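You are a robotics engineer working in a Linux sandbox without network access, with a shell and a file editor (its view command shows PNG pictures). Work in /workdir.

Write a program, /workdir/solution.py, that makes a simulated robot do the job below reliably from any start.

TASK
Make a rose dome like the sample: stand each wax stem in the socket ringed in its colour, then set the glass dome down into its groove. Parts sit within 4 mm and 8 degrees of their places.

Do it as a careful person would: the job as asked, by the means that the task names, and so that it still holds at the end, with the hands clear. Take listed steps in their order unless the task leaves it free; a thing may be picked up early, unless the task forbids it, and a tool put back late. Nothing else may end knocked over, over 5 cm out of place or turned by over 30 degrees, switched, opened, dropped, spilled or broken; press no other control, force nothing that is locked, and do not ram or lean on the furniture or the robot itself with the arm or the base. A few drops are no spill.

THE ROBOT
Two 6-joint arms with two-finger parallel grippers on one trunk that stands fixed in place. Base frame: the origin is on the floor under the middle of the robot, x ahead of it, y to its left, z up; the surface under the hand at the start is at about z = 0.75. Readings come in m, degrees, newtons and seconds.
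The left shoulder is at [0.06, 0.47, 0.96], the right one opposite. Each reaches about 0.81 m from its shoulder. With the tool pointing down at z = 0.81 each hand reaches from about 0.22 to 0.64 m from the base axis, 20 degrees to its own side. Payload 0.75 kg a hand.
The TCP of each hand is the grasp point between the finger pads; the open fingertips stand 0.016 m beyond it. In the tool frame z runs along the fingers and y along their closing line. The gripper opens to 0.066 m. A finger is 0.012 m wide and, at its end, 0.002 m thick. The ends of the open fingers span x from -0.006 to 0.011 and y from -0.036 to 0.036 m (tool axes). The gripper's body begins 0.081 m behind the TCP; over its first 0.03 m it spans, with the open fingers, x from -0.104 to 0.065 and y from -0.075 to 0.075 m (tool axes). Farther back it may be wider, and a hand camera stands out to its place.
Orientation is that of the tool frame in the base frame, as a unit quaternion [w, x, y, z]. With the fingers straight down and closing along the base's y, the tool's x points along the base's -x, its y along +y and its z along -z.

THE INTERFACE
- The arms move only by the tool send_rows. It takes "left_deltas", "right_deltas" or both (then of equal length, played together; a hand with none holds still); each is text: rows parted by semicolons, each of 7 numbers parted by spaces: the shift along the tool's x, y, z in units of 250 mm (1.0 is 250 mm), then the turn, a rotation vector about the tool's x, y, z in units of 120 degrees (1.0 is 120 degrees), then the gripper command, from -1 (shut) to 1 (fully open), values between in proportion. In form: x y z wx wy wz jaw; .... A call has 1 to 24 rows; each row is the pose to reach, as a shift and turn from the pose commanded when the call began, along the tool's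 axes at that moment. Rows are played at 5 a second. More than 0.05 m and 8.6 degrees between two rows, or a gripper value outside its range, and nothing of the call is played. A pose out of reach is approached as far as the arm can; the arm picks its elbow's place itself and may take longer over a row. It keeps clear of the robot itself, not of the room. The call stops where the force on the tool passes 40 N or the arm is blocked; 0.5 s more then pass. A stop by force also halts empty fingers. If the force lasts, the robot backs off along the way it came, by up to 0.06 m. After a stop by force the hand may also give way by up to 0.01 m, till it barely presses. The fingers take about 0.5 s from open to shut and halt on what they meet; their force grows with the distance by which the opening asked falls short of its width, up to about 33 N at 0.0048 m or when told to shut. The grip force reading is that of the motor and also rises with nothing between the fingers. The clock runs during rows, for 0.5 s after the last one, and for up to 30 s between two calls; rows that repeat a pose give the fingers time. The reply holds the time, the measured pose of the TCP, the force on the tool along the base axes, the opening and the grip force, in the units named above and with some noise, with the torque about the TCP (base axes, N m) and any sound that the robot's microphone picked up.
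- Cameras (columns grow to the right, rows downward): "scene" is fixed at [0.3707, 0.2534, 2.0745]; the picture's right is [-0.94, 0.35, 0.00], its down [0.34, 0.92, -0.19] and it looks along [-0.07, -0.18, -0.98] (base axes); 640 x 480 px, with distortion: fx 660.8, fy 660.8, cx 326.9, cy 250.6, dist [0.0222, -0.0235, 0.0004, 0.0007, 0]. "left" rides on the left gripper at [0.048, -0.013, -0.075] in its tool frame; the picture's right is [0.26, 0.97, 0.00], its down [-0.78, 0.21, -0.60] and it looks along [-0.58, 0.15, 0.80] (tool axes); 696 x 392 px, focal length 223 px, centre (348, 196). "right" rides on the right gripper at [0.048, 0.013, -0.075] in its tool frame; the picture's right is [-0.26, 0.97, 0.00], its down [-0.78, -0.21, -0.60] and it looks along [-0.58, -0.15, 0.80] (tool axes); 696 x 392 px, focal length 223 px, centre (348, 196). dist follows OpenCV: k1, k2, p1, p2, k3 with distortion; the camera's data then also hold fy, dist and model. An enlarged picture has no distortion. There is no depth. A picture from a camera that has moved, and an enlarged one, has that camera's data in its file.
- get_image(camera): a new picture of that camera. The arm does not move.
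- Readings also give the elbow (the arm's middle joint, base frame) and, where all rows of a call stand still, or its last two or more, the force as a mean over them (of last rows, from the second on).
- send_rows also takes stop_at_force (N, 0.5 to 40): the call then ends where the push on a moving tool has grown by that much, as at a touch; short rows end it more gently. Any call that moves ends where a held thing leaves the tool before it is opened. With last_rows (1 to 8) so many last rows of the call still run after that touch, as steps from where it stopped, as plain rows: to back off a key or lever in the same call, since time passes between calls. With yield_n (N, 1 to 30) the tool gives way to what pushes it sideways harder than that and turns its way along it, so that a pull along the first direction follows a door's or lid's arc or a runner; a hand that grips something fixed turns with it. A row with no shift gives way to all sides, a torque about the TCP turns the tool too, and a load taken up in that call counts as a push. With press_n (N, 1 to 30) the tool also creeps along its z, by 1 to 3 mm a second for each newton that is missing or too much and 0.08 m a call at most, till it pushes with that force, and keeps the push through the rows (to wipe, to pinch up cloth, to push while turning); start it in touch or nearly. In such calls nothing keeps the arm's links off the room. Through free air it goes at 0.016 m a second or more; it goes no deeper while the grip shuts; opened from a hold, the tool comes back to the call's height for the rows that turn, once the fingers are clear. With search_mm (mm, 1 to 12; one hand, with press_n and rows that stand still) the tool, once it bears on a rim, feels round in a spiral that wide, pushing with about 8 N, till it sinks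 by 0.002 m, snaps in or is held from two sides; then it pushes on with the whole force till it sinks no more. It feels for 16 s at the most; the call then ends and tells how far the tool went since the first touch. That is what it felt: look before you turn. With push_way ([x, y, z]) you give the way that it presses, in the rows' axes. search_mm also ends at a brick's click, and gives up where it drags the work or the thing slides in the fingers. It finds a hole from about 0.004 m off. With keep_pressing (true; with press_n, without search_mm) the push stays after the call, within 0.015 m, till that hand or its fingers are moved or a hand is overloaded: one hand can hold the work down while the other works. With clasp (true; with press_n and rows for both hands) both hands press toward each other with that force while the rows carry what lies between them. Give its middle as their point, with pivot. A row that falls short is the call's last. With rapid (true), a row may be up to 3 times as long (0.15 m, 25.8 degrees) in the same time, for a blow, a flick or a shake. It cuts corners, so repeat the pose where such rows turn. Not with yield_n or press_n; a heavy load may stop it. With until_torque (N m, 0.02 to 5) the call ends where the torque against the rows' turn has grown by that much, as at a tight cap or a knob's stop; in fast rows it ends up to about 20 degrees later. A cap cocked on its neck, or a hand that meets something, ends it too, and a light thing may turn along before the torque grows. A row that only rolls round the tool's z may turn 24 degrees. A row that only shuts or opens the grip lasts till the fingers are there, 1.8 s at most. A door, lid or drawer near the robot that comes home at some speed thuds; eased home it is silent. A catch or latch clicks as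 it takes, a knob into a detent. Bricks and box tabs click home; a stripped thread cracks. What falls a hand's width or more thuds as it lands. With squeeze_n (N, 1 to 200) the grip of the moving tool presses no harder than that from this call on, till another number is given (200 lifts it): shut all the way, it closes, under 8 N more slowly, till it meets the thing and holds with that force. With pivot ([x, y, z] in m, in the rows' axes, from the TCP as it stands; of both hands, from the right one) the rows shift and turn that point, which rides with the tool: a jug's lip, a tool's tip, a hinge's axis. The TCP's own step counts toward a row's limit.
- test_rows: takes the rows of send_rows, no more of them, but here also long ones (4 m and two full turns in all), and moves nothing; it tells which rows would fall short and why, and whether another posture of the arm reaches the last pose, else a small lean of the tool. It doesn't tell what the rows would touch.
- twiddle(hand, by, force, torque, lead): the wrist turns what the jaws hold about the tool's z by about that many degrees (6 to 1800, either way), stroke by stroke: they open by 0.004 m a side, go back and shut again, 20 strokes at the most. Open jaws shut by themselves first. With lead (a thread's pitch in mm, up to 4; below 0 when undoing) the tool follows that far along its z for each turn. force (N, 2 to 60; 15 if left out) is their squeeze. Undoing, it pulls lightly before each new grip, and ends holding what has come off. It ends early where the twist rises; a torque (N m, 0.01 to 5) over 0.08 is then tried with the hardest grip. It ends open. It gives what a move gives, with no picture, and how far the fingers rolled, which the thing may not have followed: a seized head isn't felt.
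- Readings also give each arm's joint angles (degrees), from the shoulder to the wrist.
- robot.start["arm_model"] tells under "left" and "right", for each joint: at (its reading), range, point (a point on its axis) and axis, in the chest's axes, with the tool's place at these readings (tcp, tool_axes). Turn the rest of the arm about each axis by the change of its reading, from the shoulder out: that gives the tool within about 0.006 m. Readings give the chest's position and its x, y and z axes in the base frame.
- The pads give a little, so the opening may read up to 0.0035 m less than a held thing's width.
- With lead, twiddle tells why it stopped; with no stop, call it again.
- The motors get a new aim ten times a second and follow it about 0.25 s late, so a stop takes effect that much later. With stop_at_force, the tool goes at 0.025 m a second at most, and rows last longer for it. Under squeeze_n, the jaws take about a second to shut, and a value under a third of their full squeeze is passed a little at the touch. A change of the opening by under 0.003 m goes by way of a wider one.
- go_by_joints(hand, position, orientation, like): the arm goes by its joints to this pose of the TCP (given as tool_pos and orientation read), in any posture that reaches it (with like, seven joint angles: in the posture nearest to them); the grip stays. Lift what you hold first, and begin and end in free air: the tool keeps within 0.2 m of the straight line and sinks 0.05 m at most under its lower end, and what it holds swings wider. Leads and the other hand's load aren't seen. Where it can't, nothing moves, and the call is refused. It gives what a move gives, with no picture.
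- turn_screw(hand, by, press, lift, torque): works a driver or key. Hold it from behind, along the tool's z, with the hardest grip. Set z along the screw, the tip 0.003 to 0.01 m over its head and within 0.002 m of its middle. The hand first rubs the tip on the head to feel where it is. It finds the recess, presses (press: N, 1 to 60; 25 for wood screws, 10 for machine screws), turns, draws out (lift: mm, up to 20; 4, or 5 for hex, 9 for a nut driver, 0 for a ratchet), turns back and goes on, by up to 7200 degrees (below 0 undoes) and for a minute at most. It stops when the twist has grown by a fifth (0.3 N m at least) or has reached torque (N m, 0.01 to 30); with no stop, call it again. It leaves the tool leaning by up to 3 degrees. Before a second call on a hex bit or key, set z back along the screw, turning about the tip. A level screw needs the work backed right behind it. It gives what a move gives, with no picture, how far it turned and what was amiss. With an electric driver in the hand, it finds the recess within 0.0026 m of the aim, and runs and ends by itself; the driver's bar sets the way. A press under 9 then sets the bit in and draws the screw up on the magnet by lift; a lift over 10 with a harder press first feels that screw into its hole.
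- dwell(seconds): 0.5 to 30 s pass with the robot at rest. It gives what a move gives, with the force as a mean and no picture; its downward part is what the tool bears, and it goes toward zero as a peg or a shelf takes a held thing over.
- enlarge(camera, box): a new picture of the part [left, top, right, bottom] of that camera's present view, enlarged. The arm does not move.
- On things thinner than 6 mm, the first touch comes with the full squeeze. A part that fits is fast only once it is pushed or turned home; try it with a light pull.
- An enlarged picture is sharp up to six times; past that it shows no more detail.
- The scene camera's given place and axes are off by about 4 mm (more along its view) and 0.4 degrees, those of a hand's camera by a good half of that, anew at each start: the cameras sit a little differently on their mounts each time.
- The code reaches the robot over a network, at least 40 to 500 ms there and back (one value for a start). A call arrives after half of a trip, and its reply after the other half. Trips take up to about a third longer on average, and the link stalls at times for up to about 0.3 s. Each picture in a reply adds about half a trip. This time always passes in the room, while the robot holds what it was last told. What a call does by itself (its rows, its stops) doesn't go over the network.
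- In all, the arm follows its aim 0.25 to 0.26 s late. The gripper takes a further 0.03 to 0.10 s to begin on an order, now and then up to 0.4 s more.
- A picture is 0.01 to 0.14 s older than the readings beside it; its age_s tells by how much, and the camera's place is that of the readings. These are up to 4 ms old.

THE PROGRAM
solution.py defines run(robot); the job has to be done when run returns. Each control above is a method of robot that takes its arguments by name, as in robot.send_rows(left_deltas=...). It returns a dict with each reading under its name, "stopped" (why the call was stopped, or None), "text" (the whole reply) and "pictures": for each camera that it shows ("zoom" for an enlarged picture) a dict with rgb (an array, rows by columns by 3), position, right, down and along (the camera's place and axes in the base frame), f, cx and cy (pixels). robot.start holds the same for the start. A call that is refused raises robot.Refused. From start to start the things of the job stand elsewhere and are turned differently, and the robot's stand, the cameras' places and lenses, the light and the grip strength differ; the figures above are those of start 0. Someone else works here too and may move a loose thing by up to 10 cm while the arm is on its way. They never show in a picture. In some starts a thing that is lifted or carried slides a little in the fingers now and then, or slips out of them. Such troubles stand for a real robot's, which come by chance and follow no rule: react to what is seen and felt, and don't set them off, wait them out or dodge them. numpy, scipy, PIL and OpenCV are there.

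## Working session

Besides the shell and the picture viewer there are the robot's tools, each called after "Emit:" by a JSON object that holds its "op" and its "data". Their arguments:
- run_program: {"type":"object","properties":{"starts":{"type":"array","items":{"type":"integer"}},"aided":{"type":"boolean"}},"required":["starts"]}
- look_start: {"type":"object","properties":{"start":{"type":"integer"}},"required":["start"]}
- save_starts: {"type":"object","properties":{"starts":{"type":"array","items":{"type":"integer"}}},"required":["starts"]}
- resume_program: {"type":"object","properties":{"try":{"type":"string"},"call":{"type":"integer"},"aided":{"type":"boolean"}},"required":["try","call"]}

Start 0 reads:
t: 0.0
left_tool_pos: [0.2792, 0.0725, 1.0619]
left_orientation: [-0.005, 0.003, 1.0, 0.007]
left_ft_force: [0.4, 0.3, 1.1]
left_wrist_torque: [0.01, -0.04, 0.0]
left_opening: 0.066
left_finger_force: 0.1
left_joint angles: [61.1, 20.3, 0.0, 61.9, 0.2, 98.8, 60.8]
left_elbow: [0.137, 0.33, 1.2209]
right_tool_pos: [0.3226, -0.1419, 0.9998]
right_orientation: [-0.005, -0.002, 1.0, -0.006]
right_ft_force: [-0.9, 0.3, -0.8]
right_wrist_torque: [-0.02, -0.01, 0.0]
right_opening: 0.066
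right_finger_force: 0.2
right_joint angles: [51.3, 13.1, 0.0, 84.4, 0.1, 83.4, 51.0]
right_elbow: [0.1391, -0.372, 1.2392]
chest position: [0.0001, 0.0002, 0.96]
chest axes: [[1.0, -0.0002, 0.0], [0.0002, 1.0, 0.0], [0.0, 0.0, 1.0]]
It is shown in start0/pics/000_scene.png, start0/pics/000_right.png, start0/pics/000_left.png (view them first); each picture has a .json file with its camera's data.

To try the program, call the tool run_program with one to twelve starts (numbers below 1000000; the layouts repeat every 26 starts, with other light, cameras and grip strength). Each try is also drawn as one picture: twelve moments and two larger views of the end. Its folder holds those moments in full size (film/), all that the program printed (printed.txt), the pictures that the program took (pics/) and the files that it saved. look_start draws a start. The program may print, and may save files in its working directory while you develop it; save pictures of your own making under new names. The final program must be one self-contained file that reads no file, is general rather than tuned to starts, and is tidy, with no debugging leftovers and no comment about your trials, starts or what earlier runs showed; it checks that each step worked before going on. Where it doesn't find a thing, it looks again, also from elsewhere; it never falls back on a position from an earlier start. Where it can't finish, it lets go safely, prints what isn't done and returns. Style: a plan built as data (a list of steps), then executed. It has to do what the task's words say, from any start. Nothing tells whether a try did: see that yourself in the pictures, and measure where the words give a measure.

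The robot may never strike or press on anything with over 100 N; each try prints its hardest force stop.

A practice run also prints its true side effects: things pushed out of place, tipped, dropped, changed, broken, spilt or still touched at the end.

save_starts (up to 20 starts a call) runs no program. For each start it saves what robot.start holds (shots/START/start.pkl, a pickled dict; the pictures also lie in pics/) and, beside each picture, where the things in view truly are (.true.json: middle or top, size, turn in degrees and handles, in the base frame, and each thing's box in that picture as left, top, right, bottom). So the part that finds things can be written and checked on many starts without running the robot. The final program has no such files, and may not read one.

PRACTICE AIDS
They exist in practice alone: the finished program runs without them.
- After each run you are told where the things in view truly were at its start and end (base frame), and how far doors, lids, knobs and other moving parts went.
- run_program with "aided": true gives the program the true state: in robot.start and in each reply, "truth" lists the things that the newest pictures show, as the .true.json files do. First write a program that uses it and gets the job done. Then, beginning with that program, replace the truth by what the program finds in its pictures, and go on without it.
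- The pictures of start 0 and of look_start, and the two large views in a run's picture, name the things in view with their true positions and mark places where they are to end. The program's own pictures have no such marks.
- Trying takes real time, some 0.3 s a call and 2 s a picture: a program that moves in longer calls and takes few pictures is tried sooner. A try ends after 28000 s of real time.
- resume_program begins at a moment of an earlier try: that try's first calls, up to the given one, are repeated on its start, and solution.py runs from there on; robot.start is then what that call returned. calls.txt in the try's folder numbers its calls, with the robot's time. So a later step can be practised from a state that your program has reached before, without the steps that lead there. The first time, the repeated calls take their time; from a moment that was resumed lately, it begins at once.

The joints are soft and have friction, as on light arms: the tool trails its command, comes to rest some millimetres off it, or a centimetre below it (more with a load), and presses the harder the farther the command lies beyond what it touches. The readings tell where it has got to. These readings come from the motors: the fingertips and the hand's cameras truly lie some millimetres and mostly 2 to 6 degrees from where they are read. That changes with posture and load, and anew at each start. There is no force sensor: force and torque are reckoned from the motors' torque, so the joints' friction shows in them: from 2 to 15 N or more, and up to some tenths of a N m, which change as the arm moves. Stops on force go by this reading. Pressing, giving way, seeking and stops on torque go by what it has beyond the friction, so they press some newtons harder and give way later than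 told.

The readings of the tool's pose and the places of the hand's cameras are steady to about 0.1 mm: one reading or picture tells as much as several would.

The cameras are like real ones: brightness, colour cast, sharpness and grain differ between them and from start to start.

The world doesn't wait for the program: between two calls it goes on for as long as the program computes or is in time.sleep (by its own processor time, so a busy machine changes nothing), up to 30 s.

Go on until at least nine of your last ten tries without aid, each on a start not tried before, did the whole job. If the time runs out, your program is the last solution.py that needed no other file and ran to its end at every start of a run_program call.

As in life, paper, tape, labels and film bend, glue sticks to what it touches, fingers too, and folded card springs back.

```bash
cd /workdir; ls -laR . | head -50; cat start0/pics/*.json; nproc; free -g; python3 -c "import cv2, scipy, numpy; print(cv2.__version__, scipy.__version__, numpy.__version__)"
```

```text
.:
total 16
drwxr-xr-x  4 agent agent 4096 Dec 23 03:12 .
drwxr-xr-x 22 root  root  4096 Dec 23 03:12 ..
drwxr-xr-x  2 agent agent 4096 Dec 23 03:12 pics
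drwxr-xr-x  3 agent agent 4096 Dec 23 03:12 start0

./pics:
total 8
drwxr-xr-x 2 agent agent 4096 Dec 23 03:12 .
drwxr-xr-x 4 agent agent 4096 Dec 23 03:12 ..

./start0:
total 12
drwxr-xr-x 3 agent agent 4096 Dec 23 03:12 .
drwxr-xr-x 4 agent agent 4096 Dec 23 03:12 ..
drwxr-xr-x 2 agent agent 4096 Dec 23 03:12 pics

./start0/pics:
total 1204
drwxr-xr-x 2 agent agent   4096 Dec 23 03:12 .
drwxr-xr-x 3 agent agent   4096 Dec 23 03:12 ..
-rw-r--r-- 1 agent agent    195 Jan  1  1970 000_left.json
-rw-r--r-- 1 agent agent 377627 Jan  1  1970 000_left.png
-rw-r--r-- 1 agent agent    201 Jan  1  1970 000_right.json
-rw-r--r-- 1 agent agent 332192 Jan  1  1970 000_right.png
-rw-r--r-- 1 agent agent    274 Jan  1  1970 000_scene.json
-rw-r--r-- 1 agent agent 493082 Jan  1  1970 000_scene.png
{"position": [0.2326, 0.0587, 1.1369], "right": [-0.2531, 0.9673, 0.016], "down": [0.782, 0.1949, 0.592], "along": [0.5695, 0.1623, -0.8058], "f": 222.8, "cx": 348.0, "cy": 196.0, "age_s": 0.053}{"position": [0.2752, -0.1291, 1.0747], "right": [0.2499, 0.9682, -0.0135], "down": [0.7829, -0.1938, 0.5913], "along": [0.5698, -0.1583, -0.8064], "f": 222.8, "cx": 348.0, "cy": 196.0, "age_s": 0.034}{"position": [0.3707, 0.2534, 2.0745], "right": [-0.9365, 0.3506, 0.0], "down": [0.3442, 0.9193, -0.1911], "along": [-0.067, -0.179, -0.9816], "f": 660.8, "cx": 326.9, "cy": 250.6, "fy": 660.8, "dist": [0.0222, -0.0235, 0.0004, 0.0007, 0], "model": "radial", "age_s": 0.068}2
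               total        used        free      shared  buff/cache   available
Mem:               3           0           3           0           0           3
Swap:              0           0           0
4.12.0 1.16.1 2.3.5
```

View /workdir/start0/pics/000_scene.png

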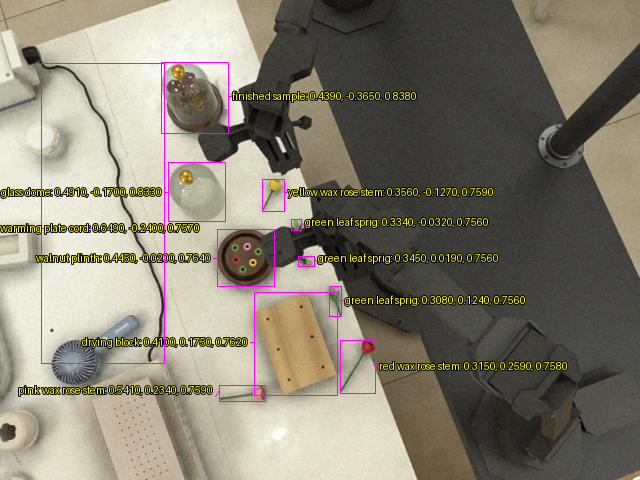

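View /workdir/start0/pics/000_right.png

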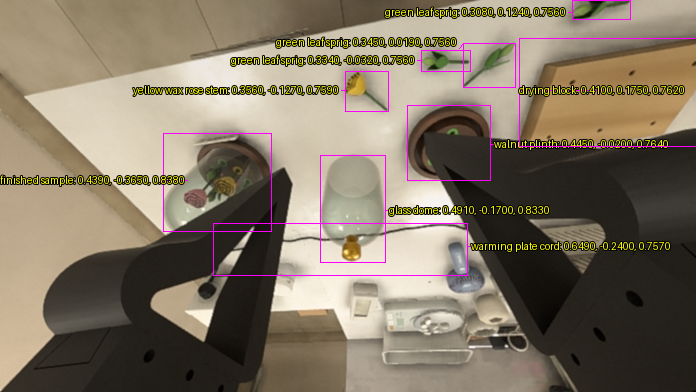

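View /workdir/start0/pics/000_left.png

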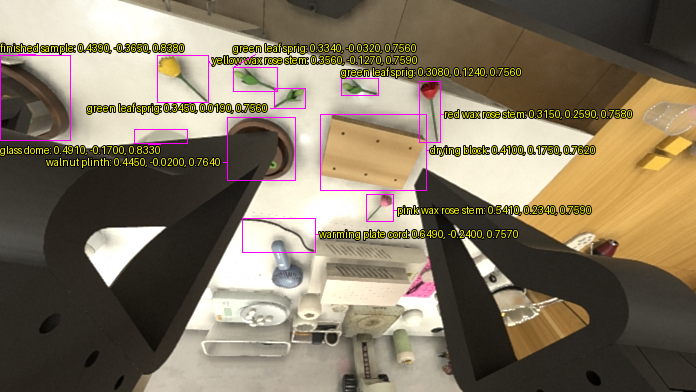

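Emit:
{"op": "save_starts", "data": {"starts": [0,1,2,3,4,5,6,7,8,9,10,11,12]}}

```text
shots/0: start.pkl, pics/000_scene.true.json, pics/000_right.true.json, pics/000_left.true.json
shots/1: start.pkl, pics/000_scene.true.json, pics/000_right.true.json, pics/000_left.true.json
shots/2: start.pkl, pics/000_scene.true.json, pics/000_right.true.json, pics/000_left.true.json
shots/3: start.pkl, pics/000_scene.true.json, pics/000_right.true.json, pics/000_left.true.json
shots/4: start.pkl, pics/000_scene.true.json, pics/000_right.true.json, pics/000_left.true.json
shots/5: start.pkl, pics/000_scene.true.json, pics/000_right.true.json, pics/000_left.true.json
shots/6: start.pkl, pics/000_scene.true.json, pics/000_right.true.json, pics/000_left.true.json
shots/7: start.pkl, pics/000_scene.true.json, pics/000_right.true.json, pics/000_left.true.json
shots/8: start.pkl, pics/000_scene.true.json, pics/000_right.true.json, pics/000_left.true.json
shots/9: start.pkl, pics/000_scene.true.json, pics/000_right.true.json, pics/000_left.true.json
shots/10: start.pkl, pics/000_scene.true.json, pics/000_right.true.json, pics/000_left.true.json
shots/11: start.pkl, pics/000_scene.true.json, pics/000_right.true.json, pics/000_left.true.json
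shots/12: start.pkl, pics/000_scene.true.json, pics/000_right.true.json, pics/000_left.true.json
```

Emit:
{"op": "look_start", "data": {"start": 1}}

```text
t: 0.0
left_tool_pos: [0.3874, 0.1538, 0.9668]
left_orientation: [-0.004, 0.002, 1.0, 0.004]
left_ft_force: [0.2, 0.4, 0.6]
left_wrist_torque: [0.0, -0.02, -0.01]
left_opening: 0.066
left_finger_force: 0.1
left_joint angles: [44.0, 20.8, 0.0, 79.2, 0.0, 80.7, 43.8]
left_elbow: [0.1768, 0.3569, 1.219]
right_tool_pos: [0.3281, -0.1298, 1.0262]
right_orientation: [-0.004, -0.002, 1.0, -0.007]
right_ft_force: [-0.1, -0.5, -0.9]
right_wrist_torque: [0.03, -0.01, 0.04]
right_opening: 0.066
right_finger_force: 0.0
right_joint angles: [51.8, 15.3, 0.0, 76.2, 0.0, 89.4, 51.5]
right_elbow: [0.144, -0.363, 1.2339]
chest position: [0.0, -0.0, 0.9601]
chest axes: [[1.0, -0.0002, 0.0], [0.0002, 1.0, 0.0], [0.0, 0.0, 1.0]]
pictures: runs/002_start1/pics/000_scene.png, runs/002_start1/pics/000_right.png, runs/002_start1/pics/000_left.png
```

```bash
cd /workdir; cat shots/0/pics/000_scene.true.json; echo; python3 -c "
import pickle
d=pickle.load(open('shots/0/start.pkl','rb'))
for k,v in d.items():
    if k=='pictures':
        for c,p in v.items(): print(c,{a:(b if a!='rgb' else b.shape) for a,b in p.items()})
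    else: print(k,repr(v))
"; ls -R shots/0 runs
```

```text
{"time_s": 0.0, "things": [{"name": "yellow wax rose stem", "centre": [0.356, -0.127, 0.759], "size": [0.03, 0.03, 0.07], "yaw": -51.0, "tilt": 78, "foot_top_z": [0.734, 0.784], "box": [262, 179, 284, 211]}, {"name": "pink wax rose stem", "centre": [0.541, 0.234, 0.759], "size": [0.03, 0.03, 0.092], "yaw": -103.0, "tilt": 81, "foot_top_z": [0.737, 0.781], "box": [219, 385, 265, 401]}, {"name": "red wax rose stem", "centre": [0.315, 0.259, 0.758], "size": [0.03, 0.03, 0.114], "yaw": -53.0, "tilt": 84, "foot_top_z": [0.735, 0.781], "box": [340, 340, 375, 393]}, {"name": "green leaf sprig", "centre": [0.308, 0.124, 0.756], "size": [0.021, 0.022, 0.062], "yaw": -14.0, "tilt": 80, "foot_top_z": [0.735, 0.776], "box": [329, 286, 341, 316]}, {"name": "green leaf sprig", "centre": [0.334, -0.032, 0.756], "size": [0.021, 0.022, 0.062], "yaw": -17.0, "tilt": 80, "foot_top_z": [0.736, 0.775], "box": [291, 219, 301, 230]}, {"name": "green leaf sprig", "centre": [0.345, 0.019, 0.756], "size": [0.021, 0.022, 0.062], "yaw": 133.0, "tilt": 78, "foot_top_z": [0.739, 0.773], "box": [298, 256, 314, 266]}, {"name": "glass dome", "centre": [0.491, -0.17, 0.833], "size": [0.094, 0.092, 0.167], "yaw": 146.0, "tilt": 0, "foot_top_z": [0.75, 0.917], "box": [168, 162, 225, 221]}, {"name": "walnut plinth", "centre": [0.445, -0.02, 0.764], "size": [0.116, 0.116, 0.028], "yaw": -90.0, "tilt": 0, "foot_top_z": [0.75, 0.778], "box": [217, 229, 274, 286]}, {"name": "finished sample", "centre": [0.439, -0.365, 0.838], "size": [0.116, 0.118, 0.177], "yaw": -90.0, "tilt": 0, "foot_top_z": [0.75, 0.927], "box": [161, 62, 228, 133]}, {"name": "drying block", "centre": [0.41, 0.175, 0.762], "size": [0.17, 0.11, 0.025], "yaw": -90.0, "tilt": 0, "foot_top_z":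 [0.75, 0.775], "box": [254, 292, 337, 395]}, {"name": "warming plate cord", "centre": [0.649, -0.24, 0.757], "corners": [[0.713, -0.558, 0.761], [0.684, 0.115, 0.78], [0.684, 0.115, 0.78], [0.674, -0.541, 0.763]], "top_z": 0.782, "box": [41, 63, 164, 363]}]}
stopped None
text 't: 0.0\nleft_tool_pos: [0.2792, 0.0725, 1.0619]\nleft_orientation: [-0.005, 0.003, 1.0, 0.007]\nleft_ft_force: [0.4, 0.3, 1.1]\nleft_wrist_torque: [0.01, -0.04, 0.0]\nleft_opening: 0.066\nleft_finger_force: 0.1\nleft_joint angles: [61.1, 20.3, 0.0, 61.9, 0.2, 98.8, 60.8]\nleft_elbow: [0.137, 0.33, 1.2209]\nright_tool_pos: [0.3226, -0.1419, 0.9998]\nright_orientation: [-0.005, -0.002, 1.0, -0.006]\nright_ft_force: [-0.9, 0.3, -0.8]\nright_wrist_torque: [-0.02, -0.01, 0.0]\nright_opening: 0.066\nright_finger_force: 0.2\nright_joint angles: [51.3, 13.1, 0.0, 84.4, 0.1, 83.4, 51.0]\nright_elbow: [0.1391, -0.372, 1.2392]\nchest position: [0.0001, 0.0002, 0.96]\nchest axes: [[1.0, -0.0002, 0.0], [0.0002, 1.0, 0.0], [0.0, 0.0, 1.0]]'
t 0.0
left_tool_pos [0.2792, 0.0725, 1.0619]
left_orientation [-0.005, 0.003, 1.0, 0.007]
left_ft_force [0.4, 0.3, 1.1]
left_wrist_torque [0.01, -0.04, 0.0]
left_opening 0.066
left_finger_force 0.1
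left_joint angles [61.1, 20.3, 0.0, 61.9, 0.2, 98.8, 60.8]
left_elbow [0.137, 0.33, 1.2209]
right_tool_pos [0.3226, -0.1419, 0.9998]
right_orientation [-0.005, -0.002, 1.0, -0.006]
right_ft_force [-0.9, 0.3, -0.8]
right_wrist_torque [-0.02, -0.01, 0.0]
right_opening 0.066
right_finger_force 0.2
right_joint angles [51.3, 13.1, 0.0, 84.4, 0.1, 83.4, 51.0]
right_elbow [0.1391, -0.372, 1.2392]
chest position [0.0001, 0.0002, 0.96]
chest axes [[1.0, -0.0002, 0.0], [0.0002, 1.0, 0.0], [0.0, 0.0, 1.0]]
scene {'position': array([0.3707, 0.2534, 2.0745]), 'right': array([-0.9365,  0.3506,  0.    ]), 'down': array([ 0.3442,  0.9193, -0.1911]), 'along': array([-0.067 , -0.179 , -0.9816]), 'f': 660.8, 'cx': 326.9, 'cy': 250.6, 'fy': 660.8, 'dist': array([ 0.0222, -0.0235,  0.0004,  0.0007,  0.    ]), 'model': 'radial', 'age_s': 0.068, 'rgb': (480, 640, 3)}
right {'position': array([ 0.2752, -0.1291,  1.0747]), 'right': array([ 0.2499,  0.9682, -0.0135]), 'down': array([ 0.7829, -0.1938,  0.5913]), 'along': array([ 0.5698, -0.1583, -0.8064]), 'f': 222.8, 'cx': 348.0, 'cy': 196.0, 'age_s': 0.034, 'rgb': (392, 696, 3)}
left {'position': array([0.2326, 0.0587, 1.1369]), 'right': array([-0.2531,  0.9673,  0.016 ]), 'down': array([0.782 , 0.1949, 0.592 ]), 'along': array([ 0.5695,  0.1623, -0.8058]), 'f': 222.8, 'cx': 348.0, 'cy': 196.0, 'age_s': 0.053, 'rgb': (392, 696, 3)}
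arm_model {'left': {'at': [61.08, 20.3, 0.0, 61.87, 0.16, 98.8, 60.81], 'range': [[-175.0, 175.0], [-104.0, 70.0], [0.0, 0.0], [2.0, 178.0], [-175.0, 175.0], [-105.0, 126.0], [-175.0, 175.0]], 'point': [[0.06, 0.47, -0.0481], [0.06, 0.47, 0.0], [0.06, 0.47, 0.0], [0.1373, 0.33, 0.2607], [0.2332, 0.1566, 0.2879], [0.2811, 0.0699, 0.3016], [0.28, 0.0713, 0.1968]], 'axis': [[0.0, 0.0, -1.0], [0.8753, 0.4836, 0.0], [0.0, 0.0, 0.0], [0.8753, 0.4836, 0.0], [-0.4791, 0.8671, -0.1362], [0.8755, 0.4833, -0.0027], [0.0106, -0.0135, 0.9999]], 'slides': [False, False, False, False, False, False, False], 'tcp': [0.279, 0.0726, 0.1018], 'tool_axes': [[-0.9999, 0.0043, 0.0099], [0.0044, 0.9999, 0.0135], [-0.0098, 0.0135, -0.9999]]}, 'right': {'at': [51.3, 13.09, 0.0, 84.41, 0.07, 83.41, 50.98], 'range': [[-175.0, 175.0], [-104.0, 70.0], [0.0, 0.0], [2.0, 178.0], [-175.0, 175.0], [-105.0, 126.0], [-175.0, 175.0]], 'point': [[0.06, -0.47, -0.048], [0.06, -0.47, 0.0], [0.06, -0.47, 0.0], [0.1388, -0.3717, 0.2787], [0.2627, -0.217, 0.2526], [0.3247, -0.1396, 0.2396], [0.3236, -0.1408, 0.1348]], 'axis': [[0.0, 0.0, 1.0], [-0.7804, 0.6253, 0.0], [0.0, 0.0, 0.0], [-0.7804, 0.6253, 0.0], [0.6199, 0.7737, -0.1305], [-0.7803, 0.6254, 0.0012], [-0.0108, -0.0116, -0.9999]], 'slides': [False, False, False, False, False, False, False], 'tcp': [0.3226, -0.1419, 0.0398], 'tool_axes': [[-0.9999, -0.0046, 0.0101], [-0.0047, 0.9999, -0.0116], [-0.01, -0.0116, -0.9999]]}}
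runs:
002_start1

runs/002_start1:
pics

runs/002_start1/pics:
000_left.json
000_left.png
000_right.json
000_right.png
000_scene.json
000_scene.png

shots/0:
pics
start.pkl

shots/0/pics:
000_left.json
000_left.png
000_left.true.json
000_right.json
000_right.png
000_right.true.json
000_scene.json
000_scene.png
000_scene.true.json
```

View /workdir/runs/002_start1/pics/000_scene.png

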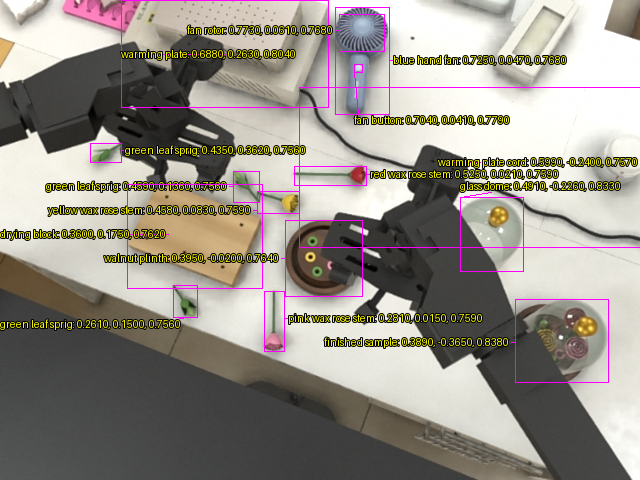

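Emit:
{"op": "save_starts", "data": {"starts": [13,14,15,16,17,18,19,20,21,22,23,24,25]}}

```text
shots/13: start.pkl, pics/000_scene.true.json, pics/000_right.true.json, pics/000_left.true.json
shots/14: start.pkl, pics/000_scene.true.json, pics/000_right.true.json, pics/000_left.true.json
shots/15: start.pkl, pics/000_scene.true.json, pics/000_right.true.json, pics/000_left.true.json
shots/16: start.pkl, pics/000_scene.true.json, pics/000_right.true.json, pics/000_left.true.json
shots/17: start.pkl, pics/000_scene.true.json, pics/000_right.true.json, pics/000_left.true.json
shots/18: start.pkl, pics/000_scene.true.json, pics/000_right.true.json, pics/000_left.true.json
shots/19: start.pkl, pics/000_scene.true.json, pics/000_right.true.json, pics/000_left.true.json
shots/20: start.pkl, pics/000_scene.true.json, pics/000_right.true.json, pics/000_left.true.json
shots/21: start.pkl, pics/000_scene.true.json, pics/000_right.true.json, pics/000_left.true.json
shots/22: start.pkl, pics/000_scene.true.json, pics/000_right.true.json, pics/000_left.true.json
shots/23: start.pkl, pics/000_scene.true.json, pics/000_right.true.json, pics/000_left.true.json
shots/24: start.pkl, pics/000_scene.true.json, pics/000_right.true.json, pics/000_left.true.json
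shots/25: start.pkl, pics/000_scene.true.json, pics/000_right.true.json, pics/000_left.true.json
```

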